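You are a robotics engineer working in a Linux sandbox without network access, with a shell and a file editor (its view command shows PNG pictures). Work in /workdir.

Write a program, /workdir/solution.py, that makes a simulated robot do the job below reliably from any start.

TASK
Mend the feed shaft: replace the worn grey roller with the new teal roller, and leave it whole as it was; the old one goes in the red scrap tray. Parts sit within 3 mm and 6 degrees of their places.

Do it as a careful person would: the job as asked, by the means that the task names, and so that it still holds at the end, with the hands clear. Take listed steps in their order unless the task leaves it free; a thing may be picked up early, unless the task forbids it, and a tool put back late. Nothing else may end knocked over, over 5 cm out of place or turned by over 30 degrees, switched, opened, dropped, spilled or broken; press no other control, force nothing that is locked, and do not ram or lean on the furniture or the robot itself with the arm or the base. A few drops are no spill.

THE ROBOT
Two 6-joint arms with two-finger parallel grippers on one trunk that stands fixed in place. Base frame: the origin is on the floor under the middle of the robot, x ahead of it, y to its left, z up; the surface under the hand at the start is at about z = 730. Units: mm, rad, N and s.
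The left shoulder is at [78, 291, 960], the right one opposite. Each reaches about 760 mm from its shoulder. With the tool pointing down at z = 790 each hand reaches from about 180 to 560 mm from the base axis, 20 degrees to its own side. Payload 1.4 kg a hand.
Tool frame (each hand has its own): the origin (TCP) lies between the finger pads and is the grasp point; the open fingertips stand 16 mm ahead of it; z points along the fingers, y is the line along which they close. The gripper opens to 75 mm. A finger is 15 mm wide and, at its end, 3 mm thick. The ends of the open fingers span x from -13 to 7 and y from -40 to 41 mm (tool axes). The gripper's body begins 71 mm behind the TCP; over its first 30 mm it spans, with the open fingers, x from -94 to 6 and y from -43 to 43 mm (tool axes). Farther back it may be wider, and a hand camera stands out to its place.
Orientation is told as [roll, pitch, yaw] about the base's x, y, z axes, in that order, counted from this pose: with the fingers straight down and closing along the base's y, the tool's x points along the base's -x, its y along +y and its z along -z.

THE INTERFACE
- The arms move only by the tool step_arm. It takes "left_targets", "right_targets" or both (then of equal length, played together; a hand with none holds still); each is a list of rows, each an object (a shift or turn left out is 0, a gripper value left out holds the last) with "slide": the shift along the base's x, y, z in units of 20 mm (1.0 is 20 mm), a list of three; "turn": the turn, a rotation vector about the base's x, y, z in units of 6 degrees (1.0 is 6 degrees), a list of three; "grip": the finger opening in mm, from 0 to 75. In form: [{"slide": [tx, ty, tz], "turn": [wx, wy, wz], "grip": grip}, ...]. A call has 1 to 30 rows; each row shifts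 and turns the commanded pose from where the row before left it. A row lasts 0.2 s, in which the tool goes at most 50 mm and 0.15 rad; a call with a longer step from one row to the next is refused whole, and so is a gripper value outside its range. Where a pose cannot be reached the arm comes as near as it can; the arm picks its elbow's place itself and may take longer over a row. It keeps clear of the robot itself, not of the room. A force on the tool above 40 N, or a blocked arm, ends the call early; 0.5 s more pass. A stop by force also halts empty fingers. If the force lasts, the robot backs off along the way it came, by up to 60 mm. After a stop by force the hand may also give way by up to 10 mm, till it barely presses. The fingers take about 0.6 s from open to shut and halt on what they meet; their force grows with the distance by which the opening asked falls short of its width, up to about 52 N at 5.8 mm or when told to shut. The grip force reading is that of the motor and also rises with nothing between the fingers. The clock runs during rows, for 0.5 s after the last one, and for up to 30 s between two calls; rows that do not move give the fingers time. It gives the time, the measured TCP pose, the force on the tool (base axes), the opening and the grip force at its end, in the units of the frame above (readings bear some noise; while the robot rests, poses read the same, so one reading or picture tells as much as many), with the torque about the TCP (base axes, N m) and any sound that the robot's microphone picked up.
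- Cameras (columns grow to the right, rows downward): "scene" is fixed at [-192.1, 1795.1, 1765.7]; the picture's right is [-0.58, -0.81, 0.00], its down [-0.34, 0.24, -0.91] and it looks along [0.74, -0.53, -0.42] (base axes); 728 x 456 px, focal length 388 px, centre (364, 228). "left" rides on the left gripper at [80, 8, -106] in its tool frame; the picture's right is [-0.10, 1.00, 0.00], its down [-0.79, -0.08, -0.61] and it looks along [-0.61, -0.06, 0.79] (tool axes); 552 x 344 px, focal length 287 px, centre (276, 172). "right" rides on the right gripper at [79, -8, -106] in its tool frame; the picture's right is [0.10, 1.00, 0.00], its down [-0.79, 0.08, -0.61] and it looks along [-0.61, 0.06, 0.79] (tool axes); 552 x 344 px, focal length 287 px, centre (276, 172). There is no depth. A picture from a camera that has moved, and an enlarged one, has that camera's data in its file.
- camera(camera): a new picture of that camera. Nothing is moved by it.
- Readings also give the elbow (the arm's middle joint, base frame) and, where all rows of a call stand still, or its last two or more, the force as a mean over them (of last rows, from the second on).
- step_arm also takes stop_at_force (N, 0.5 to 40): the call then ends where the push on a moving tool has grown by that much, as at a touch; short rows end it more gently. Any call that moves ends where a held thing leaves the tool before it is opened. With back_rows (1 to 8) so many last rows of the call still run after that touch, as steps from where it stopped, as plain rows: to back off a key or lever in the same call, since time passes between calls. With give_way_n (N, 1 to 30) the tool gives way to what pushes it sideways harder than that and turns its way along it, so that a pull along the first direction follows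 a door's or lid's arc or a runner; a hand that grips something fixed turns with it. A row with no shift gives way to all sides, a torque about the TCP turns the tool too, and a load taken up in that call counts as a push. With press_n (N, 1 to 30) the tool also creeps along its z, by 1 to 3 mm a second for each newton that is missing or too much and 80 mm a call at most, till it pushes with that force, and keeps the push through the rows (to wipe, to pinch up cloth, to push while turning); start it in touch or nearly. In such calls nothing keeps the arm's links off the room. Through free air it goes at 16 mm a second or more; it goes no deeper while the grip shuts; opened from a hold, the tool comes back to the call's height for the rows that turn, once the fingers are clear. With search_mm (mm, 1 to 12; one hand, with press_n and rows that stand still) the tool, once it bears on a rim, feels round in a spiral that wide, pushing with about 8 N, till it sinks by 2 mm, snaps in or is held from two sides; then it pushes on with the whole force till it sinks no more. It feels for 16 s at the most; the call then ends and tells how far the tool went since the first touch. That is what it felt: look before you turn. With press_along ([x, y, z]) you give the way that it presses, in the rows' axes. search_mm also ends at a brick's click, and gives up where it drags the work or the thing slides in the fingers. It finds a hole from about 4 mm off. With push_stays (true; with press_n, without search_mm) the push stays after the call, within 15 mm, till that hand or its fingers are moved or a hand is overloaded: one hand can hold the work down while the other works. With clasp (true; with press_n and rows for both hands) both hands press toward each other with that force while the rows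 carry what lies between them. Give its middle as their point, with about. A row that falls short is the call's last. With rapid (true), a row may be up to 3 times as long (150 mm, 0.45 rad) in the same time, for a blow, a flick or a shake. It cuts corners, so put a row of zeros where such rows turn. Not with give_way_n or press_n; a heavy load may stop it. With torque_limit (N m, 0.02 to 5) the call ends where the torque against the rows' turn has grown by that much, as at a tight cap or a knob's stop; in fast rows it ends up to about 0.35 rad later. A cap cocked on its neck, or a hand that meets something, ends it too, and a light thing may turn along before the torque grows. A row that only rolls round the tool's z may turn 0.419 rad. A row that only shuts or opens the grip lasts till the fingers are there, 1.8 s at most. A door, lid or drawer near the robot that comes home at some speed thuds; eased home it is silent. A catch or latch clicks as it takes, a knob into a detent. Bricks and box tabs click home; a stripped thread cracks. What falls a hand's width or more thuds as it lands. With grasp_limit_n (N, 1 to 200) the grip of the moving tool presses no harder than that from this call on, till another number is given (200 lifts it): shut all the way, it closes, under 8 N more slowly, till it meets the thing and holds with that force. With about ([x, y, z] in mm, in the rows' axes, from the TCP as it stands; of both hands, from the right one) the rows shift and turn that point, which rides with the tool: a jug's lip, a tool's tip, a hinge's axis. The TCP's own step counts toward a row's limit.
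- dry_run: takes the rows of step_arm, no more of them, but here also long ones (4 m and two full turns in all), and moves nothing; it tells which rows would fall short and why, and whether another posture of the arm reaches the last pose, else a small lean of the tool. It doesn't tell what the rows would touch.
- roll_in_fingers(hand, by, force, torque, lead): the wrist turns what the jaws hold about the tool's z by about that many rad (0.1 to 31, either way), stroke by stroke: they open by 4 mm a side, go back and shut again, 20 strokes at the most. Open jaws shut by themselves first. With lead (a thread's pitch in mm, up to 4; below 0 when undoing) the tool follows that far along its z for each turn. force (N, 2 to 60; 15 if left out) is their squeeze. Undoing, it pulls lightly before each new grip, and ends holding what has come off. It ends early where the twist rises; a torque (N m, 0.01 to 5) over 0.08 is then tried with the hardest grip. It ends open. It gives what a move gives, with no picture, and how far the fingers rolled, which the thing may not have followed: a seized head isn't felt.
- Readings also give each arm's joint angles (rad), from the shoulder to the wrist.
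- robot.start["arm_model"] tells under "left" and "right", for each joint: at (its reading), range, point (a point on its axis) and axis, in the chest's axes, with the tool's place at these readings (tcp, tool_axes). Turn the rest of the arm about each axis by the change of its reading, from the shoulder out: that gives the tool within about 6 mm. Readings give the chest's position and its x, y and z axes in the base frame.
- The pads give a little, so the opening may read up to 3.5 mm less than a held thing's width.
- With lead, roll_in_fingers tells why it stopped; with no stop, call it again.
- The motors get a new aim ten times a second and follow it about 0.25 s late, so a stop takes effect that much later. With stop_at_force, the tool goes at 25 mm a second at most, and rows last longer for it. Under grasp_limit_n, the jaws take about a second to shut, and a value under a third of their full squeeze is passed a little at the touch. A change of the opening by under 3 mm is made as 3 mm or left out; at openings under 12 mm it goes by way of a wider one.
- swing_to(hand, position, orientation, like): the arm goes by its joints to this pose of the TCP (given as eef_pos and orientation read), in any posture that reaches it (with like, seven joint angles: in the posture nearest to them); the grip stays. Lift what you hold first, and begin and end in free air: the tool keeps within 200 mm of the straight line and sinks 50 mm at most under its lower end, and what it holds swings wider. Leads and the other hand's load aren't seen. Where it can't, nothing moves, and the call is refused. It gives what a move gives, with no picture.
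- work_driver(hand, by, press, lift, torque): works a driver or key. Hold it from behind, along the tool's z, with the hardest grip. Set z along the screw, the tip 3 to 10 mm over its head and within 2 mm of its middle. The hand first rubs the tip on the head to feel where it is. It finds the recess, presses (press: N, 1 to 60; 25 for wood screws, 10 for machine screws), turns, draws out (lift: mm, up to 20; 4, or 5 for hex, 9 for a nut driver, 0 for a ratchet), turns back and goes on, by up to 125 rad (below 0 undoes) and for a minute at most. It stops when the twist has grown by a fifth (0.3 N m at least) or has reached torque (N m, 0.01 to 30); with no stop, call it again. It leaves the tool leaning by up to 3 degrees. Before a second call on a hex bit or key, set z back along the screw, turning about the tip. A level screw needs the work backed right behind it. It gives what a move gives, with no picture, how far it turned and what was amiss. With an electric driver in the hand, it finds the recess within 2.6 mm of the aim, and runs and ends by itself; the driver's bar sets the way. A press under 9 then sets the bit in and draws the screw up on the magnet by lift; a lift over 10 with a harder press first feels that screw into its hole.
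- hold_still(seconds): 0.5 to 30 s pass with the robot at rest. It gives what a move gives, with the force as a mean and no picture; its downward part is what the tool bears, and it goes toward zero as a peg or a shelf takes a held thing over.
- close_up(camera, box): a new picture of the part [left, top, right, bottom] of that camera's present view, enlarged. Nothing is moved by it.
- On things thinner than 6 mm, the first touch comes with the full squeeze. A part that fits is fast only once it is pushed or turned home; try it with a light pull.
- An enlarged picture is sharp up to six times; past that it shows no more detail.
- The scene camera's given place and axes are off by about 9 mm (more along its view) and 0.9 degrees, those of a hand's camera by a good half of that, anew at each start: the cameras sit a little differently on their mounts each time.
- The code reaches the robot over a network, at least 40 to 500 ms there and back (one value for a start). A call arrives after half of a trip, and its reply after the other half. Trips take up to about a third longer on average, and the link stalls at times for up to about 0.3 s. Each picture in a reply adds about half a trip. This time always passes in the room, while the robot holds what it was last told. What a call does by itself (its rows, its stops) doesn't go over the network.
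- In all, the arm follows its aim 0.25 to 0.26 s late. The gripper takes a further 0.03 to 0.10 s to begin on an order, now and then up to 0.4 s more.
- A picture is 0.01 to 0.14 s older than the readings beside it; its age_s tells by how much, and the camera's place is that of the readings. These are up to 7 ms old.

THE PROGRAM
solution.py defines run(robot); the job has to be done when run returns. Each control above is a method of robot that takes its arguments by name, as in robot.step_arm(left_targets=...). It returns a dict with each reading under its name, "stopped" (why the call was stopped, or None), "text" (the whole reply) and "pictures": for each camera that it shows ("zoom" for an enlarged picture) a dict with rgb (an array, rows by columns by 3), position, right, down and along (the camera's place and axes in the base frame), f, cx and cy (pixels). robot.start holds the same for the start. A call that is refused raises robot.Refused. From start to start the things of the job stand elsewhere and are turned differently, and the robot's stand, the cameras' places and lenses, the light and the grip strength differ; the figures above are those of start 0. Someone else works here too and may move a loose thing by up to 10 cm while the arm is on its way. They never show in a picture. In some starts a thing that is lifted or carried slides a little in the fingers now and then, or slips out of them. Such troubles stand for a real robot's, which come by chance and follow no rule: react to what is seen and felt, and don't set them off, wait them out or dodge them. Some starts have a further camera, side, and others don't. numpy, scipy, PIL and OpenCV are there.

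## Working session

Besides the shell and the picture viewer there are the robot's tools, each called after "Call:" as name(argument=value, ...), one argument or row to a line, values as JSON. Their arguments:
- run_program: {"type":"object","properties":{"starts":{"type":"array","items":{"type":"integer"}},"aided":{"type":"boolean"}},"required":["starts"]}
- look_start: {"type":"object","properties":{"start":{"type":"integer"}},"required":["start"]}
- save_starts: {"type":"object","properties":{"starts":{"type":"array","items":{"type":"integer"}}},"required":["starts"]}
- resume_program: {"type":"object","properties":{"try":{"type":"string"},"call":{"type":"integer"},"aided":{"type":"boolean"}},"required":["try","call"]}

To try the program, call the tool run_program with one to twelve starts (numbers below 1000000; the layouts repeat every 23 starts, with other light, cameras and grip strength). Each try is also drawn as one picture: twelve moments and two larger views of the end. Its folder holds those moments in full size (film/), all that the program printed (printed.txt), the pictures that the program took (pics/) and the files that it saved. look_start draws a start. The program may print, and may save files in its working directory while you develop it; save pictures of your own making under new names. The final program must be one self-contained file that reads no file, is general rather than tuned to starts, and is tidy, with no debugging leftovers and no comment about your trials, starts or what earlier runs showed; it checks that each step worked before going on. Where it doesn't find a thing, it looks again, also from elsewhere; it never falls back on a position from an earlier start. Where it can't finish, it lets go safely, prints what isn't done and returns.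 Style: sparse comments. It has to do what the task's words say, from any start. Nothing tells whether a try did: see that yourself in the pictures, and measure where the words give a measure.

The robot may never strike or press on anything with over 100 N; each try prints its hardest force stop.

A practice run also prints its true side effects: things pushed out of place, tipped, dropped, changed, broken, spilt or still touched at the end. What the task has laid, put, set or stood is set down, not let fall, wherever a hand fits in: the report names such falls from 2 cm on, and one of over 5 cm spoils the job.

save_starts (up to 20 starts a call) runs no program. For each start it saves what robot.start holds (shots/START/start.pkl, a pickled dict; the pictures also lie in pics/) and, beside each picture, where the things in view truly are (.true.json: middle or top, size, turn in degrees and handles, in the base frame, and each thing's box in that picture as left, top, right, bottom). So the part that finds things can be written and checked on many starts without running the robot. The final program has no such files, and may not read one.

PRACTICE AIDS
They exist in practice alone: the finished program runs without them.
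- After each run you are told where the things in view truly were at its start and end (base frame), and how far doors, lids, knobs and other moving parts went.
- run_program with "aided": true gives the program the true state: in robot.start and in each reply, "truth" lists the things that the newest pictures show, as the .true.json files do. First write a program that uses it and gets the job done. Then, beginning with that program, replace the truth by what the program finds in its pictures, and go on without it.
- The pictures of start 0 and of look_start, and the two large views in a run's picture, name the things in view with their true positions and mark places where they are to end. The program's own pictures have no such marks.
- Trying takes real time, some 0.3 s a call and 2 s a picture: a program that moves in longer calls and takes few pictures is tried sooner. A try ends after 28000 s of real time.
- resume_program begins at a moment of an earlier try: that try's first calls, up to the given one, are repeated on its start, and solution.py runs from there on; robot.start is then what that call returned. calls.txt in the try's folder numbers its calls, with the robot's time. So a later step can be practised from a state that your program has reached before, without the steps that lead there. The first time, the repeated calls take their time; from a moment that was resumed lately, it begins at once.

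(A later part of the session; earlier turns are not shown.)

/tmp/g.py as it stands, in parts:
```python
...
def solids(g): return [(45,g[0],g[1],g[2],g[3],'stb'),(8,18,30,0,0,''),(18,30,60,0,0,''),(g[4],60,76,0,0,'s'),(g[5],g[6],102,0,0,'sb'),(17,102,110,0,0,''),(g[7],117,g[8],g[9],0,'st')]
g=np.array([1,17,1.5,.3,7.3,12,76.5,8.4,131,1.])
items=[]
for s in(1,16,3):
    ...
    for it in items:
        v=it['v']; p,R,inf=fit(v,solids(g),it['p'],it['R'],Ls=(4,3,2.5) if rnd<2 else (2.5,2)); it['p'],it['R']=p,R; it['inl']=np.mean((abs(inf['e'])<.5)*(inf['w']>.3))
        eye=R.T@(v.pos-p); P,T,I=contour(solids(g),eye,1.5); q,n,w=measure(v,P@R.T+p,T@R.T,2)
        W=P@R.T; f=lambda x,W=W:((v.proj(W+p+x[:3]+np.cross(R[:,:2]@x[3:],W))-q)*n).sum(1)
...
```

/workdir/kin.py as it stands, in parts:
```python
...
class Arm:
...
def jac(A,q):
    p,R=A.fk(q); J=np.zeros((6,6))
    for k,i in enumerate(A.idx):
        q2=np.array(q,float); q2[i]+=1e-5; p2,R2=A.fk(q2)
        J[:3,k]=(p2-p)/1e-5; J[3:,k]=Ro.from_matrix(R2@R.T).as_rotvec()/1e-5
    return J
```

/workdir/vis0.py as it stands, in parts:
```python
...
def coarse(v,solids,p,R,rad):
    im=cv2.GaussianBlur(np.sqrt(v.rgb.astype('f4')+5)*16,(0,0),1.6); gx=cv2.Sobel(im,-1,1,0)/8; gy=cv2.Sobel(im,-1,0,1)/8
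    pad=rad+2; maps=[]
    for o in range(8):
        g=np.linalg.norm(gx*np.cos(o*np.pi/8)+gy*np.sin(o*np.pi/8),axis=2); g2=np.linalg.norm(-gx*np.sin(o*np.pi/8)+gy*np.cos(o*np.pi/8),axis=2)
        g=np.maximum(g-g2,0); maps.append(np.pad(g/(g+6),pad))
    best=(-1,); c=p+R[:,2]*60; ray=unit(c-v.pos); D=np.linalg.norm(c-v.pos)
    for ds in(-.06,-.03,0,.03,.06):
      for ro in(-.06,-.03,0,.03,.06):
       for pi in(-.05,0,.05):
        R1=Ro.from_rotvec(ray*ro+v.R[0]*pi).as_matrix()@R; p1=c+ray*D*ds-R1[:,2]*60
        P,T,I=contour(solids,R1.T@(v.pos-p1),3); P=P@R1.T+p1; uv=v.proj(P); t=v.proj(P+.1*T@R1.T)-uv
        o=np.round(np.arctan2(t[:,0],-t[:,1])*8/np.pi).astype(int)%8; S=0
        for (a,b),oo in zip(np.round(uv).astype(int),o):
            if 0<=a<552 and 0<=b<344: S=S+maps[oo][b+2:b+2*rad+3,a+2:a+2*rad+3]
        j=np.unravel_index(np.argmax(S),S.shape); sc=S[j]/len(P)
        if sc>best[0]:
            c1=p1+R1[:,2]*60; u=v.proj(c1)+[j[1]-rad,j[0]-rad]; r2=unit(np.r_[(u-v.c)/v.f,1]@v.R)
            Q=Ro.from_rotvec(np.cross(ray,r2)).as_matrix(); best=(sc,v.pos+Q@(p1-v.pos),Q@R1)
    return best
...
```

```bash
cd /workdir; sed -i "s/'stb'/'st'/; s/Ls=(4,3,2.5) if rnd<2 else (2.5,2))/Ls=(4,3,2.5) if rnd<2 else (2.5,2),gam=GAM)/; s/T@R.T,2)/T@R.T,2,GAM)/; s/^items=\[\]/items=[]; GAM=float(sys.argv[1])/; s/range(8)/range(6)/" /tmp/g.py; sed -i "s/g=np.array(\[1,17,1.5/g=np.array([2,18,2/" /tmp/g.py; python3 /tmp/g.py 1 | tail -1;  python3 /tmp/g.py 2.2 | tail -1
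cat > /tmp/a.py <<'E'
import sys,pickle; sys.path.insert(0,'/workdir')
from vis0 import *
from kin import *
np.set_printoptions(precision=2,suppress=True,linewidth=200)
items=pickle.load(open('/tmp/items.pkl','rb'))
for s in(1,16,3):
  for h in('left','right'):
    its=[i for i in items if i['s']==s and i['h']==h]; A=Arm(its[0]['model']); rows=[];rhs=[]; raw=[]
    for it in its:
        t=np.array(it['read'][h+'_eef_pos']); q=np.array(it['read'][h+'_joint angles']); J=jac(A,q)
        c=it['p']+it['R'][:,2]*60; ct=it['st']+[0,0,60]
        Jc=J[:3]+np.cross(J[3:].T,c-t).T; Ja=np.cross(J[3:].T,it['R'][:,2]).T[:2]
        rows.append(np.vstack([np.c_[Jc,np.eye(3)],np.c_[Ja,np.zeros((2,3))]*120])); rhs.append(np.r_[ct-c,-it['R'][:2,2]*120])
        raw.append(np.r_[c-ct,it['R'][:2,2]*57.3,it['inl']])
    M=np.vstack(rows); y=np.concatenate(rhs); Pr=np.diag(1/np.array([.04]*6+[1]*3))*.7
    x=np.linalg.lstsq(np.vstack([M,Pr]),np.r_[y,np.zeros(9)],rcond=None)[0]
    r=(y-M@x).reshape(-1,5)*[1,1,1,57.3/120,57.3/120]
    print(s,h,'offs deg',x[:6]*57.3,x[6:]); print(np.c_[np.array(raw),r])
E
python3 /tmp/a.py
```

```text
[  2.    17.72   2.61   0.3    7.35  11.85  76.5    8.35 131.     1.78] 0.8094130130860216
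[  2.    18.12   2.48   0.3    7.57  12.09  76.5    8.55 131.     1.81] 0.7816007005468665
1 left offs deg [-0.43 -0.13  0.26  2.02  1.55  4.74] [ 2.31 -1.64 -1.66]
[[ -5.67 -20.71   4.21  -0.35   2.44   0.8    2.44   0.61   1.66  -0.35   0.1 ]
 [ -1.49 -14.79   6.57  -1.51   1.41   0.83  -0.28  -0.97   0.35  -0.06  -0.  ]
 [ -0.89 -10.91   6.53  -2.12   0.71   0.85   0.27  -0.61   0.34  -0.11  -0.11]
 [  3.2  -12.77   8.14  -2.2    0.72   0.81  -1.56  -0.46  -0.42  -0.06  -0.11]
 [ -1.39 -14.21   5.03  -0.85   0.6    0.8    0.82   0.49  -0.13  -0.03  -0.3 ]
 [  0.51 -10.75   7.54  -3.2    1.26   0.79   0.8   -0.77   0.65   0.04   0.12]
 [ -3.82 -14.74  11.79  -2.76  -0.63   0.85  -0.03   1.41  -1.22  -0.4    0.2 ]
 [ -3.48 -16.02  14.8   -3.01  -0.44   0.92  -1.33  -0.5   -2.04  -0.09  -0.08]]
1 right offs deg [ 1.   -0.54  0.72 -0.47  2.56 -2.71] [ 0.25  0.19 -0.52]
[[ 0.34 -2.11 -2.12  1.97 -1.75  0.64  1.8  -0.3   1.45 -0.31 -0.24]
 [ 0.99  0.06 -0.64  2.07 -2.55  0.71  0.32 -0.58 -0.16 -0.01  0.06]
 [ 1.06  0.89 -0.98  2.48 -2.81  0.75  0.18 -0.85 -0.1  -0.2   0.07]
 [-0.24  3.26  0.18  2.25 -2.92  0.81 -1.29  0.24 -0.41 -0.01  0.18]
 [ 0.48  1.15  2.45  2.43 -2.49  0.82  0.56  0.13  0.38 -0.01 -0.08]
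 [-0.33  0.75 -3.62  2.07 -3.05  0.93 -0.56  0.33 -0.82 -0.06  0.29]
 [ 1.55 -0.02 -1.16  2.49 -3.11  0.9  -0.28  1.1  -0.33 -0.08  0.27]
 [ 0.21  3.21 -0.31  2.7  -2.9   0.93 -0.61  0.02 -0.27 -0.27  0.07]]
16 left offs deg [ 0.5  -1.95  2.44 -2.96 -0.06  1.26] [-3.1   2.33 -0.46]
[[ -0.21   2.79  -6.73   2.3   -1.74   0.75  -0.52   1.3    0.26  -0.38   0.2 ]
 [  2.26   2.42  -7.38   1.81  -1.97   0.77  -0.18   0.93  -0.32  -0.12   0.14]
 [  4.32   2.27  -7.75   1.72  -2.02   0.78  -0.15   0.5   -0.99  -0.16   0.01]
 [  3.02   4.63  -7.54   1.67  -1.95   0.77  -0.75   0.39  -0.02  -0.11  -0.06]
 [  4.68   5.48  -6.48   1.61  -2.3    0.72  -1.55  -1.02  -0.9   -0.01  -0.05]
 [  2.29   3.02  -7.87   1.75  -1.61   0.77   0.27   0.59   0.24  -0.19   0.08]
 [  6.     1.01 -11.73   1.77  -2.39   0.85   0.41  -0.41  -0.85  -0.39   0.16]
 [  4.54   2.32 -14.59   1.57  -2.29   0.91   0.95  -1.14   2.35  -0.19   0.03]]
16 right offs deg [-0.35  0.45 -0.58  2.13  0.98  0.33] [ 1.57  1.21 -0.9 ]
[[-1.02 10.67  4.14 -0.71 -1.84  0.64  2.35  0.19  1.56 -0.34 -0.12]
 [-0.6   9.98  7.12 -1.02 -1.96  0.7   0.68 -0.52 -0.11 -0.09  0.11]
 [-0.06  7.68  7.21 -1.06 -1.77  0.73 -0.77  0.26  0.24 -0.13  0.03]
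 [ 0.94 10.6   8.33 -1.17 -1.91  0.73 -0.3  -0.29 -0.88 -0.01  0.17]
 [ 0.87  7.98  6.84 -1.45 -1.52  0.83  0.08  0.12  0.92 -0.08 -0.1 ]
 [-0.78 10.28  5.62 -0.96 -2.12  0.87  0.08 -0.21 -0.38  0.2   0.23]
 [-2.44  6.16 11.3  -1.38 -1.68  0.92 -0.41  1.24 -0.44  0.04  0.14]
 [-1.67  9.39 13.56 -1.13 -1.51  0.91 -0.94 -0.2  -1.36 -0.2  -0.03]]
3 left offs deg [ 0.42 -1.19  2.32 -1.29  2.49  3.29] [ 0.3  -0.26 -0.51]
[[ -7.6   -9.87   0.19   2.17   1.4    0.59   0.44  -0.03   1.32  -0.26   0.17]
 [ -3.69  -9.61   1.62   1.22   0.87   0.65   0.37   0.56  -0.2   -0.03  -0.01]
 [  0.34  -6.44   1.28   0.61   0.33   0.64  -0.46  -0.79  -0.45  -0.07  -0.06]
 [ -0.66  -7.04   1.89   0.62   0.46   0.63  -1.11  -0.76  -0.1   -0.05  -0.16]
 [ -1.39  -7.07  -0.     1.36   0.08   0.73  -0.46  -0.33  -1.24   0.06  -0.36]
 [ -1.28  -6.46   2.79  -0.04   0.95   0.57   0.53  -0.42   0.96   0.1    0.23]
 [ -2.91 -10.11   1.39  -0.45  -0.24   0.65   2.26  -0.58  -1.25   0.1   -0.24]
 [ -1.88 -15.81   0.6    0.23  -0.89   0.8   -1.42   2.21   0.71  -0.62   0.29]]
3 right offs deg [-0.94 -0.39  0.2   1.02 -0.38  2.29] [ 0.29  0.13 -1.54]
[[-1.71 12.32 -0.08 -0.36 -0.2   0.58  1.49 -0.36  1.96 -0.55  0.13]
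 [ 0.5   9.43  2.29 -0.93  0.37  0.79 -0.39  0.53  0.22 -0.28  0.11]
 [-0.33  9.19  2.89 -1.26  0.86  0.79  0.32 -0.77 -0.29 -0.17 -0.02]
 [ 2.53  8.25  3.44 -1.28  0.75  0.77 -0.57 -0.43 -0.43 -0.15  0.08]
 [ 0.44  6.63  1.26 -1.78  0.92  0.87  0.66  0.35  0.38 -0.05 -0.28]
 [ 1.71  9.62  4.03 -0.69  0.48  0.85 -0.88 -0.18 -1.28 -0.2   0.34]
 [-0.9   7.4   5.28 -1.78  1.27  0.94  0.06  1.15 -0.79  0.12 -0.04]
 [ 0.16  9.09  6.25 -1.45  1.48  0.88 -0.54 -0.22 -0.52 -0.22 -0.22]]
```

```bash
cd /workdir
mkdir -p src; cat > src/a_base.py <<'E'
"""Replace the worn roller of the feed shaft and put the shaft together again.

World frame: the robot's base frame, with each arm's joint errors calibrated out by sight.
A part's frame has its origin at the middle of its lower end, z along its axis and x toward its flat.
"""
from collections import namedtuple

import cv2
import numpy as np
from scipy.spatial.transform import Rotation

TABLE = 730.0
UP = np.array([0.0, 0.0, 1.0])
JOINTS = [0, 1, 3, 4, 5, 6]
JOINT_STIFFNESS = np.array([300, 300, 300, 22, 22, 22.0])  # N m / rad
rad = np.radians


class Trouble(Exception):
    pass


def norm(v):
    return np.linalg.norm(v, axis=-1)


def unit(v):
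    return v / np.maximum(norm(v), 1e-9)[..., None]


def wrap(angle):
    return (angle + np.pi) % (2 * np.pi) - np.pi


def heading(angle):
    return np.array([np.cos(angle), np.sin(angle), 0.0])


def bearing(v):
    return np.arctan2(v[1], v[0])


def spin(vector):
    return cv2.Rodrigues(np.asarray(vector, float))[0]


def spin_of(matrix):
    return Rotation.from_matrix(matrix).as_rotvec()


def swing(a, b):
    """The smallest rotation that takes direction a to direction b."""
    axis = np.cross(a, b)
    return spin(unit(axis) * np.arctan2(norm(axis), a @ b))


def attitude(yaw, pitch, roll=0.0):
    """Tool axes with the fingers leaning from straight down toward yaw, then rolled about themselves."""
    return spin(UP * yaw) @ spin([0, -pitch, 0]) @ np.diag([-1.0, 1, -1]) @ spin(UP * roll)


class Pose:
    def __init__(self, p=(0, 0, 0), R=np.eye(3)):
        self.p, self.R = np.array(p, float), np.array(R, float)

    def __call__(self, points):
        return np.asarray(points, float) @ self.R.T + self.p

    def __mul__(self, other):
        return Pose(self(other.p), self.R @ other.R)

    def __add__(self, shift):
        return Pose(self.p + shift, self.R)

    @property
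    def inv(self):
        return Pose(-self.p @ self.R, self.R.T)

    @property
    def axis(self):
        return self.R[:, 2]

    @property
    def yaw(self):
        return bearing(swing(self.axis, UP) @ self.R[:, 0])

    def nudged(self, x):
        """Shifted by x[:3] and turned by x[3:], both in its own axes."""
        return self * Pose(x[:3], spin(x[3:]))

    def toward(self, other, share):
        return Pose(self.p + share * (other.p - self.p), spin(share * spin_of(other.R @ self.R.T)) @ self.R)


def upright(p, yaw=0.0):
    return Pose(p, spin(UP * yaw))


class Arm:
    def __init__(self, model, chest):
        self.at = np.array(model["at"])[JOINTS]
        self.low, self.high = np.array(model["range"])[JOINTS].T
        self.points = chest(model["point"])[JOINTS]
        self.axes = unit(np.array(model["axis"])[JOINTS] @ chest.R.T)
        self.tool = chest * Pose(model["tcp"], Rotation.from_matrix(np.array(model["tool_axes"]).T).as_matrix())

    def forward(self, q):
        """The tool's pose and its Jacobian."""
        link, points, axes = Pose(), [], []
        for point, axis, angle in zip(self.points, self.axes, q - self.at):
            points.append(link(point))
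            axes.append(link.R @ axis)
            turn = spin(axis * angle)
            link = link * Pose(point - turn @ point, turn)
        tool = link * self.tool
        return tool, np.hstack([np.cross(axes, tool.p - points), axes]).T

    def inverse(self, goal):
        """Joint angles for a pose, and by how much they miss it."""
        q = self.at.copy()
        q[0] += self.axes[0][2] * wrap(bearing(goal.p - self.points[0]) - bearing(self.points[3] - self.points[0]))
        q[3:] = 0.7, np.pi / 2, 0
        weight = np.array([1, 1, 1, 200, 200, 200])
        for _ in range(30):
            tool, jacobian = self.forward(q)
            miss = weight * np.r_[goal.p - tool.p, spin_of(goal.R @ tool.R.T)]
            if norm(miss) < 0.02:
                break
            jacobian = jacobian * weight[:, None]
            step = np.linalg.solve(jacobian.T @ jacobian + 20 * np.eye(6), jacobian.T @ miss)
            q = np.clip(q + step * min(1, 0.5 / np.abs(step).max()), self.low, self.high)
        return q, norm(miss)

    def reaches(self, goal, margin=0.1):
        q, miss = self.inverse(goal)
        return miss < 1 and min((q - self.low).min(), (self.high - q).min()) > margin


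E
cat > /tmp/t.py <<'E'
import sys,pickle,time; sys.path.insert(0,'/workdir/src')
from a_base import *
d=pickle.load(open('shots/0/start.pkl','rb'))
for h,sy in(('left',300),('right',-300)):
    A=Arm(d['arm_model'][h],Pose(d['chest position'],np.array(d['chest axes']).T))
    t=time.time()
    for pit in(0,15,30,45,55):
        for r in(300,400,500,560,620):
            ok=[y for y in range(-150,151,10) if A.reaches(Pose([60+r,sy,760],attitude(rad(y),rad(pit))))]
            print(h,pit,r,(ok[0],ok[-1],len(ok)) if ok else None,end=' | ')
        print()
    print(time.time()-t)
    for r in(430,500,650):
        print([ (y,ro) for y in(-30,0,30) for ro in (-90,90) if A.reaches(Pose([60+r,sy,755],attitude(rad(y),rad(55),rad(ro))))])
E
python3 /tmp/t.py
```

```text
left 0 300 (-120, 120, 25) | left 0 400 (-110, 110, 23) | left 0 500 (-110, 110, 16) | left 0 560 None | left 0 620 None | 
left 15 300 (-110, 110, 23) | left 15 400 (-110, 110, 23) | left 15 500 (-110, 110, 23) | left 15 560 None | left 15 620 None | 
left 30 300 (-100, 100, 21) | left 30 400 (-100, 100, 21) | left 30 500 (-100, 100, 21) | left 30 560 (-70, 70, 15) | left 30 620 None | 
left 45 300 (-90, 90, 19) | left 45 400 (-90, 90, 19) | left 45 500 (-90, 90, 19) | left 45 560 (-70, 70, 15) | left 45 620 (-50, 50, 11) | 
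left 55 300 (-80, 80, 17) | left 55 400 (-80, 80, 17) | left 55 500 (-80, 80, 17) | left 55 560 (-70, 70, 15) | left 55 620 (-50, 50, 11) | 
3.9809885025024414
[(-30, -90), (0, -90), (0, 90), (30, 90)]
[(-30, -90), (-30, 90), (0, -90), (0, 90), (30, -90), (30, 90)]
[(-30, -90), (-30, 90), (0, -90), (0, 90), (30, -90), (30, 90)]
right 0 300 (-120, 120, 25) | right 0 400 (-110, 110, 23) | right 0 500 (-110, 110, 16) | right 0 560 None | right 0 620 None | 
right 15 300 (-110, 110, 23) | right 15 400 (-110, 110, 23) | right 15 500 (-110, 110, 23) | right 15 560 None | right 15 620 None | 
right 30 300 (-100, 100, 21) | right 30 400 (-100, 100, 21) | right 30 500 (-100, 100, 21) | right 30 560 (-70, 70, 15) | right 30 620 None | 
right 45 300 (-90, 90, 19) | right 45 400 (-90, 90, 19) | right 45 500 (-90, 90, 19) | right 45 560 (-70, 70, 15) | right 45 620 (-50, 50, 11) | 
right 55 300 (-80, 80, 17) | right 55 400 (-80, 80, 17) | right 55 500 (-80, 80, 17) | right 55 560 (-70, 70, 15) | right 55 620 (-50, 50, 11) | 
3.511417865753174
[(-30, -90), (0, -90), (0, 90), (30, 90)]
[(-30, -90), (-30, 90), (0, -90), (0, 90), (30, -90), (30, 90)]
[(-30, -90), (-30, 90), (0, -90), (0, 90), (30, -90), (30, 90)]
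```

```bash
cd /workdir && ls && cat src/a_base.py && cat explib.py && cat kin.py
```

```text
exp.py
explib.py
kin.py
mont.py
pics
runs
shots
solution.py
src
start0
v
vis0.py
"""Replace the worn roller of the feed shaft and put the shaft together again.

World frame: the robot's base frame, with each arm's joint errors calibrated out by sight.
A part's frame has its origin at the middle of its lower end, z along its axis and x toward its flat.
"""
from collections import namedtuple

import cv2
import numpy as np
from scipy.spatial.transform import Rotation

TABLE = 730.0
UP = np.array([0.0, 0.0, 1.0])
JOINTS = [0, 1, 3, 4, 5, 6]
JOINT_STIFFNESS = np.array([300, 300, 300, 22, 22, 22.0])  # N m / rad
rad = np.radians


class Trouble(Exception):
    pass


def norm(v):
    return np.linalg.norm(v, axis=-1)


def unit(v):
    return v / np.maximum(norm(v), 1e-9)[..., None]


def wrap(angle):
    return (angle + np.pi) % (2 * np.pi) - np.pi


def heading(angle):
    return np.array([np.cos(angle), np.sin(angle), 0.0])


def bearing(v):
    return np.arctan2(v[1], v[0])


def spin(vector):
    return cv2.Rodrigues(np.asarray(vector, float))[0]


def spin_of(matrix):
    return Rotation.from_matrix(matrix).as_rotvec()


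def swing(a, b):
    """The smallest rotation that takes direction a to direction b."""
    axis = np.cross(a, b)
    return spin(unit(axis) * np.arctan2(norm(axis), a @ b))


def attitude(yaw, pitch, roll=0.0):
    """Tool axes with the fingers leaning from straight down toward yaw, then rolled about themselves."""
    return spin(UP * yaw) @ spin([0, -pitch, 0]) @ np.diag([-1.0, 1, -1]) @ spin(UP * roll)


class Pose:
    def __init__(self, p=(0, 0, 0), R=np.eye(3)):
        self.p, self.R = np.array(p, float), np.array(R, float)

    def __call__(self, points):
        return np.asarray(points, float) @ self.R.T + self.p

    def __mul__(self, other):
        return Pose(self(other.p), self.R @ other.R)

    def __add__(self, shift):
        return Pose(self.p + shift, self.R)

    @property
    def inv(self):
        return Pose(-self.p @ self.R, self.R.T)

    @property
    def axis(self):
        return self.R[:, 2]

    @property
    def yaw(self):
        return bearing(swing(self.axis, UP) @ self.R[:, 0])

    def nudged(self, x):
        """Shifted by x[:3] and turned by x[3:], both in its own axes."""
        return self * Pose(x[:3], spin(x[3:]))

    def toward(self, other, share):
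        return Pose(self.p + share * (other.p - self.p), spin(share * spin_of(other.R @ self.R.T)) @ self.R)


def upright(p, yaw=0.0):
    return Pose(p, spin(UP * yaw))


class Arm:
    def __init__(self, model, chest):
        self.at = np.array(model["at"])[JOINTS]
        self.low, self.high = np.array(model["range"])[JOINTS].T
        self.points = chest(model["point"])[JOINTS]
        self.axes = unit(np.array(model["axis"])[JOINTS] @ chest.R.T)
        self.tool = chest * Pose(model["tcp"], Rotation.from_matrix(np.array(model["tool_axes"]).T).as_matrix())

    def forward(self, q):
        """The tool's pose and its Jacobian."""
        link, points, axes = Pose(), [], []
        for point, axis, angle in zip(self.points, self.axes, q - self.at):
            points.append(link(point))
            axes.append(link.R @ axis)
            turn = spin(axis * angle)
            link = link * Pose(point - turn @ point, turn)
        tool = link * self.tool
        return tool, np.hstack([np.cross(axes, tool.p - points), axes]).T

    def inverse(self, goal):
        """Joint angles for a pose, and by how much they miss it."""
        q = self.at.copy()
        q[0] += self.axes[0][2] * wrap(bearing(goal.p - self.points[0]) - bearing(self.points[3] - self.points[0]))
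        q[3:] = 0.7, np.pi / 2, 0
        weight = np.array([1, 1, 1, 200, 200, 200])
        for _ in range(30):
            tool, jacobian = self.forward(q)
            miss = weight * np.r_[goal.p - tool.p, spin_of(goal.R @ tool.R.T)]
            if norm(miss) < 0.02:
                break
            jacobian = jacobian * weight[:, None]
            step = np.linalg.solve(jacobian.T @ jacobian + 20 * np.eye(6), jacobian.T @ miss)
            q = np.clip(q + step * min(1, 0.5 / np.abs(step).max()), self.low, self.high)
        return q, norm(miss)

    def reaches(self, goal, margin=0.1):
        q, miss = self.inverse(goal)
        return miss < 1 and min((q - self.low).min(), (self.high - q).min()) > margin


import numpy as np, cv2, pickle
from scipy.spatial.transform import Rotation as Ro
np.set_printoptions(precision=2,suppress=True,linewidth=200)
R0=np.diag([-1.,1,-1])
def rot(o): return Ro.from_euler('xyz',o).as_matrix()@R0
SH={'left':np.array([60,300.]),'right':np.array([60,-300.])}
def az(h,p): d=np.array(p[:2])-SH[h]; return np.arctan2(d[1],d[0])
class X:
    def __init__(s,robot):
        s.robot=robot; s.r=robot.start; s.log=[]
        s.cmd={h:[np.array(s.r[h+'_eef_pos']),rot(s.r[h+'_orientation'])] for h in SH}
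    def pose(s,h): return np.array(s.r[h+'_eef_pos']),rot(s.r[h+'_orientation'])
    def show(s,h,tag=''):
        r=s.r
        print(tag,h,'t',r['time_s'],'cmd',s.cmd[h][0],'at',r[h+'_eef_pos'],r[h+'_orientation'],'F',r[h+'_ft_force'],'gap',r[h+'_finger_gap'],r[h+'_finger_force'],r['stopped'] or '')
        ex=[l for l in r['text'].split('\n') if not l.startswith(('left_','right_','time_s','chest','left joints','right joints','head pan'))]
        if ex: print('     ',ex)
    def step(s,h,d=(0,0,0),w=(0,0,0),grip=None,n=None,tail=0,tag='',**kw):
        d=np.array(d,float); w=np.array(w,float)
        if n is None: n=int(max(np.linalg.norm(d)/30,np.linalg.norm(w)/0.1))+1
        row={'slide':list(d/n/20),'turn':list(w/n/np.radians(6))}
        if grip is not None: row['grip']=grip
        s.r=s.robot.step_arm(**{h+'_targets':[row]*n+[{}]*tail},**kw)
        s.cmd[h]=[s.cmd[h][0]+d,Ro.from_rotvec(w).as_matrix()@s.cmd[h][1]]
        s.show(h,tag)
    def move(s,h,p,o,**kw):
        p0,Ra=s.pose(h); Rb=rot(o) if np.ndim(o)==1 else o
        s.step(h,np.array(p)-p0,Ro.from_matrix(Rb@Ra.T).as_rotvec(),**kw)
    def pic(s,h,box=None,tag=''):
        r=s.robot.camera(camera=h) if box is None else s.robot.close_up(camera=h,box=[int(b) for b in box])
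        p=r['pictures'][h if box is None else 'zoom']
        s.log.append(dict(tag=tag,h=h,box=box,pic=p,read={k:v for k,v in s.r.items() if k not in('pictures',)}))
        return p
    def save(s): pickle.dump(s.log,open('log.pkl','wb'))
def zb(u,v,k): return [u-276/k,v-172/k,u+276/k,v+172/k]
KJ=np.array([300,300,300,22,22,22.])
def wrench_cmd(A,q,p,R,F):
    q,e=A.ik(p,R,q)
    J=jac(A,q); dq=(J[:3].T@np.array(F,float)/1000)/KJ
    q=q.copy(); q[A.idx]+=dq
    return A.fk(q)
def goto_cmd(x,h,p,R,**kw):
    x.step(h,p-x.cmd[h][0],Ro.from_matrix(R@x.cmd[h][1].T).as_rotvec(),**kw)
def proj(p,X):
    d=np.array(X)-p['position']; return np.array([p['cx']+p['f']*(d@p['right'])/(d@p['along']),p['cy']+p['f']*(d@p['down'])/(d@p['along'])]),d@p['along']
def unproj(p,uv,z):
    return p['position']+z*(p['along']+p['right']*(uv[0]-p['cx'])/p['f']+p['down']*(uv[1]-p['cy'])/p['f'])
def tr(x,names):
    print('   truth',[(t['name'][:11],t.get('centre'),t.get('yaw'),t.get('tilt')) for t in x.r['truth'] if any(n in t['name'] for n in names)])
import numpy as np, pickle
from scipy.spatial.transform import Rotation as Ro
from scipy.optimize import least_squares
R0=np.diag([-1.,1,-1])
def rot(o): return Ro.from_euler('xyz',o).as_matrix()@R0
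class Arm:
    def __init__(s,m,chest=(0,0,960)):
        s.at=np.array(m['at']); s.rng=np.array(m['range']); s.pt=np.array(m['point'])+chest; s.ax=np.array(m['axis'])
        s.tcp=np.array(m['tcp'])+chest; s.R=np.array(m['tool_axes']).T
        s.idx=[0,1,3,4,5,6]
    def fk(s,q):
        R=np.eye(3); t=np.zeros(3)
        for i in s.idx:
            a=s.ax[i]/np.linalg.norm(s.ax[i]); Ri=Ro.from_rotvec(a*(q[i]-s.at[i])).as_matrix()
            t=t+R@(s.pt[i]-Ri@s.pt[i]); R=R@Ri
        return R@s.tcp+t,R@s.R
    def ik(s,p,R,q0=None):
        q=np.array(s.at if q0 is None else q0,float)
        def f(x):
            q[s.idx]=x; a,b=s.fk(q)
            return np.r_[a-p,200*Ro.from_matrix(b@R.T).as_rotvec()]
        lo,hi=s.rng[s.idx].T
        r=least_squares(f,np.clip(q[s.idx],lo+1e-3,hi-1e-3),bounds=(lo,hi),max_nfev=60)
        q[s.idx]=r.x
        return q,np.linalg.norm(r.fun)
def jac(A,q):
    p,R=A.fk(q); J=np.zeros((6,6))
    for k,i in enumerate(A.idx):
        q2=np.array(q,float); q2[i]+=1e-5; p2,R2=A.fk(q2)
        J[:3,k]=(p2-p)/1e-5; J[3:,k]=Ro.from_matrix(R2@R.T).as_rotvec()/1e-5
    return J
```

```bash
cd /workdir && cat vis0.py && cat exp.py && ls runs && cat mont.py
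```

```text
import numpy as np, cv2
from scipy.spatial.transform import Rotation as Ro
def unit(v): return v/np.linalg.norm(v,axis=-1,keepdims=True)
class View:
    def __init__(s,p):
        s.rgb=p['rgb']; s.f=p['f']; s.c=np.array([p['cx'],p['cy']])-0.5; s.pos=np.array(p['position'])
        M=np.array([p['right'],p['down'],p['along']]); U,_,V=np.linalg.svd(M); s.R=U@V
        s.im=cv2.GaussianBlur(s.rgb.astype('f4'),(0,0),0.8)
    def proj(s,P):
        d=(P-s.pos)@s.R.T; return s.c+s.f*d[...,:2]/d[...,2:]
def contour(solids,eye,step):
    """solids: (r,z0,z1,ctop,cbot,use) -> points, tangents, solid index"""
    P=[];T=[];I=[]
    az=np.arctan2(eye[1],eye[0]); D=np.hypot(*eye[:2])
    for i,(r,z0,z1,ct,cb,use) in enumerate(solids):
        b=np.arccos(r/D)
        def arc(rr,z,a0,a1):
            a=az+np.linspace(a0,a1,max(3,int(abs(a1-a0)*rr/step)))
            P.append(np.c_[rr*np.cos(a),rr*np.sin(a),np.full(len(a),z)]); T.append(np.c_[-np.sin(a),np.cos(a),0*a]); I.append(np.full(len(a),i))
        if 's' in use:
            for sg in(-1,1):
                z=np.linspace(z0+cb+.7,z1-ct-.7,max(3,int((z1-z0)/step))); a=az+sg*b
                P.append(np.c_[np.full(len(z),r*np.cos(a)),np.full(len(z),r*np.sin(a)),z]); T.append(np.tile([0,0,sg*1.],(len(z),1))); I.append(np.full(len(z),i))
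        def rim(z,c,up,a0,a1):
            a=az+np.linspace(a0,a1,max(3,int(abs(a1-a0)*r/step))); n=np.c_[np.cos(a),np.sin(a)]
            k=((n@eye[:2]-r)+up*(eye[2]-z))>0
            k=k if (up>0)==(a0>0) else k
            rr=np.where(k,r,r-c) if (up*(eye[2]-z)>0) else np.where(k,r-c,r)
            zz=np.where(rr==r,z-up*c,z)
            P.append(np.c_[n*rr[:,None],zz]); T.append(np.c_[-np.sin(a),np.cos(a),0*a]*(1 if up>0 else -1)*(1 if up*(eye[2]-z)>0 else -1)); I.append(np.full(len(a),i))
        for key,z,c,up in(('t',z1,ct,1),('b',z0,cb,-1)):
            if key in use:
                if up*(eye[2]-z)>0: rim(z,c,up,b+.12,2*np.pi-b-.12)
                else: rim(z,c,up,-b+.12,b-.12)
    P=np.vstack(P);T=np.vstack(T);I=np.concatenate(I)
    ok=np.ones(len(P),bool); d=eye-P
    for i,(r,z0,z1,*_) in enumerate(solids):
        t0=(z0+.3-P[:,2])/d[:,2]; t1=(z1-.3-P[:,2])/d[:,2]; lo=np.maximum(np.minimum(t0,t1),0); hi=np.maximum(t0,t1)
        t=np.clip(-(P[:,:2]*d[:,:2]).sum(1)/(d[:,:2]**2).sum(1),lo,np.maximum(hi,lo))
        ok&=~((hi>lo)&(np.hypot(*(P[:,:2]+t[:,None]*d[:,:2]).T)<r+.5)&(I!=i))
    return P[ok],T[ok],I[ok]
def profiles(v,uv,n,L,gam=1.0):
    k=np.arange(-L-1,L+1.01,.5); t=np.c_[-n[:,1],n[:,0]]; acc=0
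    im=v.im if gam==1 else 255*(v.im/255)**gam
    for j in(-2,0,2):
        q=(uv[:,None]+k[None,:,None]*n[:,None]+j*t[:,None]).astype('f4')
        acc=acc+cv2.remap(im,q[...,0],q[...,1],cv2.INTER_LINEAR,borderMode=cv2.BORDER_REPLICATE)/3
    g=acc[:,2:]-acc[:,:-2]
    return k[1:-1],np.linalg.norm(g,axis=2),acc[:,1:-1].mean(2)
def measure(v,P,T,L,gam=1.0):
    uv=v.proj(P); t=unit(v.proj(P+.1*T)-uv); n=np.c_[-t[:,1],t[:,0]]
    k,G,lum=profiles(v,uv,n,L,gam)
    j=np.clip(np.argmax(G*np.exp(-.5*(k/(.8*L))**2),1),1,len(k)-2); r=np.arange(len(j))
    a,b,c=G[r,j-1],G[r,j],G[r,j+1]
    off=k[j]+.5*np.clip(.5*(a-c)/np.minimum(a-2*b+c,-1e-6),-1,1)
    w=b**2/(b**2+8**2)
    h,wd=v.rgb.shape[:2]; w=w*((uv>3).all(1)&(uv[:,0]<wd-4)&(uv[:,1]<h-4))
    return uv+off[:,None]*n,n,w
def fit(v,solids,p,R,Ls=(10,6,4,3,2.5),gam=1.0,step=1.5):
    for L in Ls:
        P,T,I=contour(solids,R.T@(v.pos-p),step)
        q,n,w=measure(v,P@R.T+p,T@R.T,L,gam)
        for it in range(4):
            W=P@R.T; f=lambda x:((v.proj(W+p+x[:3]+np.cross(R[:,:2]@x[3:],W))-q)*n).sum(1)
            e=f(np.zeros(5)); J=np.stack([(f(np.eye(5)[i]*1e-4)-e)/1e-4 for i in range(5)],1)
            ww=w/(1+(e/(L/4))**2)**2
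            x=-np.linalg.solve(J.T@(J*ww[:,None])+np.diag([1e-2]*3+[1e2]*2),J.T@(ww*e))
            p=p+x[:3]; R=Ro.from_rotvec(R[:,:2]@x[3:]).as_matrix()@R
    return p,R,dict(P=P,I=I,q=q,n=n,w=w,e=e)
def coarse(v,solids,p,R,rad):
    im=cv2.GaussianBlur(np.sqrt(v.rgb.astype('f4')+5)*16,(0,0),1.6); gx=cv2.Sobel(im,-1,1,0)/8; gy=cv2.Sobel(im,-1,0,1)/8
    pad=rad+2; maps=[]
    for o in range(8):
        g=np.linalg.norm(gx*np.cos(o*np.pi/8)+gy*np.sin(o*np.pi/8),axis=2); g2=np.linalg.norm(-gx*np.sin(o*np.pi/8)+gy*np.cos(o*np.pi/8),axis=2)
        g=np.maximum(g-g2,0); maps.append(np.pad(g/(g+6),pad))
    best=(-1,); c=p+R[:,2]*60; ray=unit(c-v.pos); D=np.linalg.norm(c-v.pos)
    for ds in(-.06,-.03,0,.03,.06):
      for ro in(-.06,-.03,0,.03,.06):
       for pi in(-.05,0,.05):
        R1=Ro.from_rotvec(ray*ro+v.R[0]*pi).as_matrix()@R; p1=c+ray*D*ds-R1[:,2]*60
        P,T,I=contour(solids,R1.T@(v.pos-p1),3); P=P@R1.T+p1; uv=v.proj(P); t=v.proj(P+.1*T@R1.T)-uv
        o=np.round(np.arctan2(t[:,0],-t[:,1])*8/np.pi).astype(int)%8; S=0
        for (a,b),oo in zip(np.round(uv).astype(int),o):
            if 0<=a<552 and 0<=b<344: S=S+maps[oo][b+2:b+2*rad+3,a+2:a+2*rad+3]
        j=np.unravel_index(np.argmax(S),S.shape); sc=S[j]/len(P)
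        if sc>best[0]:
            c1=p1+R1[:,2]*60; u=v.proj(c1)+[j[1]-rad,j[0]-rad]; r2=unit(np.r_[(u-v.c)/v.f,1]@v.R)
            Q=Ro.from_rotvec(np.cross(ray,r2)).as_matrix(); best=(sc,v.pos+Q@(p1-v.pos),Q@R1)
    return best
def draw(v,inf,p,R,s=2):
    im=cv2.resize((255*(v.rgb[...,::-1]/255.)**.7).astype('u1'),None,fx=s,fy=s,interpolation=cv2.INTER_CUBIC)
    for u,e,w in zip(v.proj(inf['P']@R.T+p),inf['e'],inf['w']):
        cv2.circle(im,tuple(np.round((u+.5)*s-.5).astype(int)),1,(0,255,0) if abs(e)<.7 and w>.3 else (0,0,255),-1)
    return im
FV=np.array([[5.3,0,16],[-5.4,0,16],[-19.5,0,-.6],[-34.3,0,-26.2],[5.7,2.66,16],[5.85,7.57,-11.5],[5.8,19.1,-38.6]])
SEG=[(0,1,4),(1,2,8),(2,3,8),(0,4,2),(4,5,10),(5,6,12)]
def fpts(gap,eye):
    P=[];T=[]
    for s in(-1,1):
        W=FV*[1,s,1]+[0,s*gap/2,0]
        for k,(a,b,n) in enumerate(SEG):
            if k>2 or s*eye[1]<gap/2-8:
                f=(np.arange(n)+.5)/n*.8+.1; P.append(W[a]+f[:,None]*(W[b]-W[a])); T.append(np.tile(unit(W[b]-W[a]),(n,1)))
    return np.vstack(P),np.vstack(T)
def tw(c,P): return P@Ro.from_rotvec(c[3:]).as_matrix().T+c[:3]
def calib(items):
    """items: (pic,tcp,R,gap) -> camera position and axes in the tool frame"""
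    vs=[]
    for p,t,R,gap in items:
        v=View(p); v.pos=R.T@(v.pos-t); v.R=v.R@R; v.P,v.T=fpts(gap,v.pos); vs.append(v)
    pos=np.mean([v.pos for v in vs],0); U,_,V=np.linalg.svd(sum(v.R for v in vs))
    for v in vs: v.pos=pos; v.R=U@V
    g=np.stack(np.meshgrid(np.arange(-14,14.1,.5),np.arange(-14,14.1,.5),np.arange(-18,18.1,2)),-1).reshape(-1,3)@vs[0].R; sc=0
    for v in [v for v in vs if v.f<300][:3]:
        im=cv2.GaussianBlur(v.im.mean(2)**.5,(0,0),1.3); gx,gy=cv2.Sobel(im,-1,1,0),cv2.Sobel(im,-1,0,1)
        P,T=v.P,v.T; n=unit(v.proj(P+.1*T)-v.proj(P))[:,::-1]*[1,-1]
        u=np.round(v.proj(P+g[:,None])).astype(int); iy,ix=np.clip(u[...,1],0,343),np.clip(u[...,0],0,551)
        e=np.maximum(abs(gx[iy,ix]*n[:,0]+gy[iy,ix]*n[:,1])-abs(gx[iy,ix]*n[:,1]-gy[iy,ix]*n[:,0]),0); sc=sc+(e/(e+4)).sum(1)
    c=np.r_[g[np.argmax(sc)],0,0,0]
    for L in(4,3,2,2,2):
        M=[measure(v,tw(c,v.P),v.T,L*(v.f/287)**.7) for v in vs]; w=np.concatenate([m[2] for m in M])
        f=lambda c:np.concatenate([((v.proj(tw(c,v.P))-q)*n).sum(1) for v,(q,n,_) in zip(vs,M)])
        for it in range(3):
            e=f(c); J=np.stack([(f(c+np.eye(6)[i]*1e-4)-e)/1e-4 for i in range(6)],1); ww=w/(1+(e/(L/3))**2)**2
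            Pr=np.diag((.5/np.array([5,5,5,.006,.006,.006]))**2); c=c-np.linalg.solve(J.T@(J*ww[:,None])+Pr,J.T@(ww*e)+Pr@c)
    Q=Ro.from_rotvec(c[3:]).as_matrix()
    return Q.T@(pos-c[:3]),vs[0].R@Q,np.mean(abs(e)<.7),c
def hview(p,t,R,cam):
    v=View(p); v.pos=t+R@cam[0]; v.R=cam[1]@R.T; return v
def run(robot):
    x=X(robot); x.show=lambda *a:None
    for h in ('left','right'):
        for g in (75,45,15):
            x.step(h,grip=g,n=1,tail=1)
            x.pic(h,tag='full'); x.pic(h,zb(276,160,2.8),tag='zoom')
    x.save()
002_start0
004_start0
005_start0
006_start0
007_start0
008_start0
009_start1
010_start1
010_start16
010_start3
011_start0
011_start13
011_start2
011_start4
011_start7
011_start9
import sys,cv2,numpy as np
def mont(files,out,cols=3,scale=1.0):
    ims=[cv2.imread(f) for f in files]
    ims=[cv2.resize(i,None,fx=scale,fy=scale,interpolation=cv2.INTER_AREA if scale<1 else cv2.INTER_CUBIC) for i in ims]
    h=max(i.shape[0] for i in ims); w=max(i.shape[1] for i in ims)
    rows=(len(ims)+cols-1)//cols
    M=np.zeros((rows*h,cols*w,3),np.uint8)
    for k,i in enumerate(ims):
        r,c=divmod(k,cols); M[r*h:r*h+i.shape[0],c*w:c*w+i.shape[1]]=i
        cv2.putText(M,files[k][-28:],(c*w+4,r*h+14),0,0.45,(0,255,255),1)
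    cv2.imwrite(out,M)
if __name__=='__main__':
    mont(sys.argv[4:],sys.argv[1],int(sys.argv[2]),float(sys.argv[3]))
```

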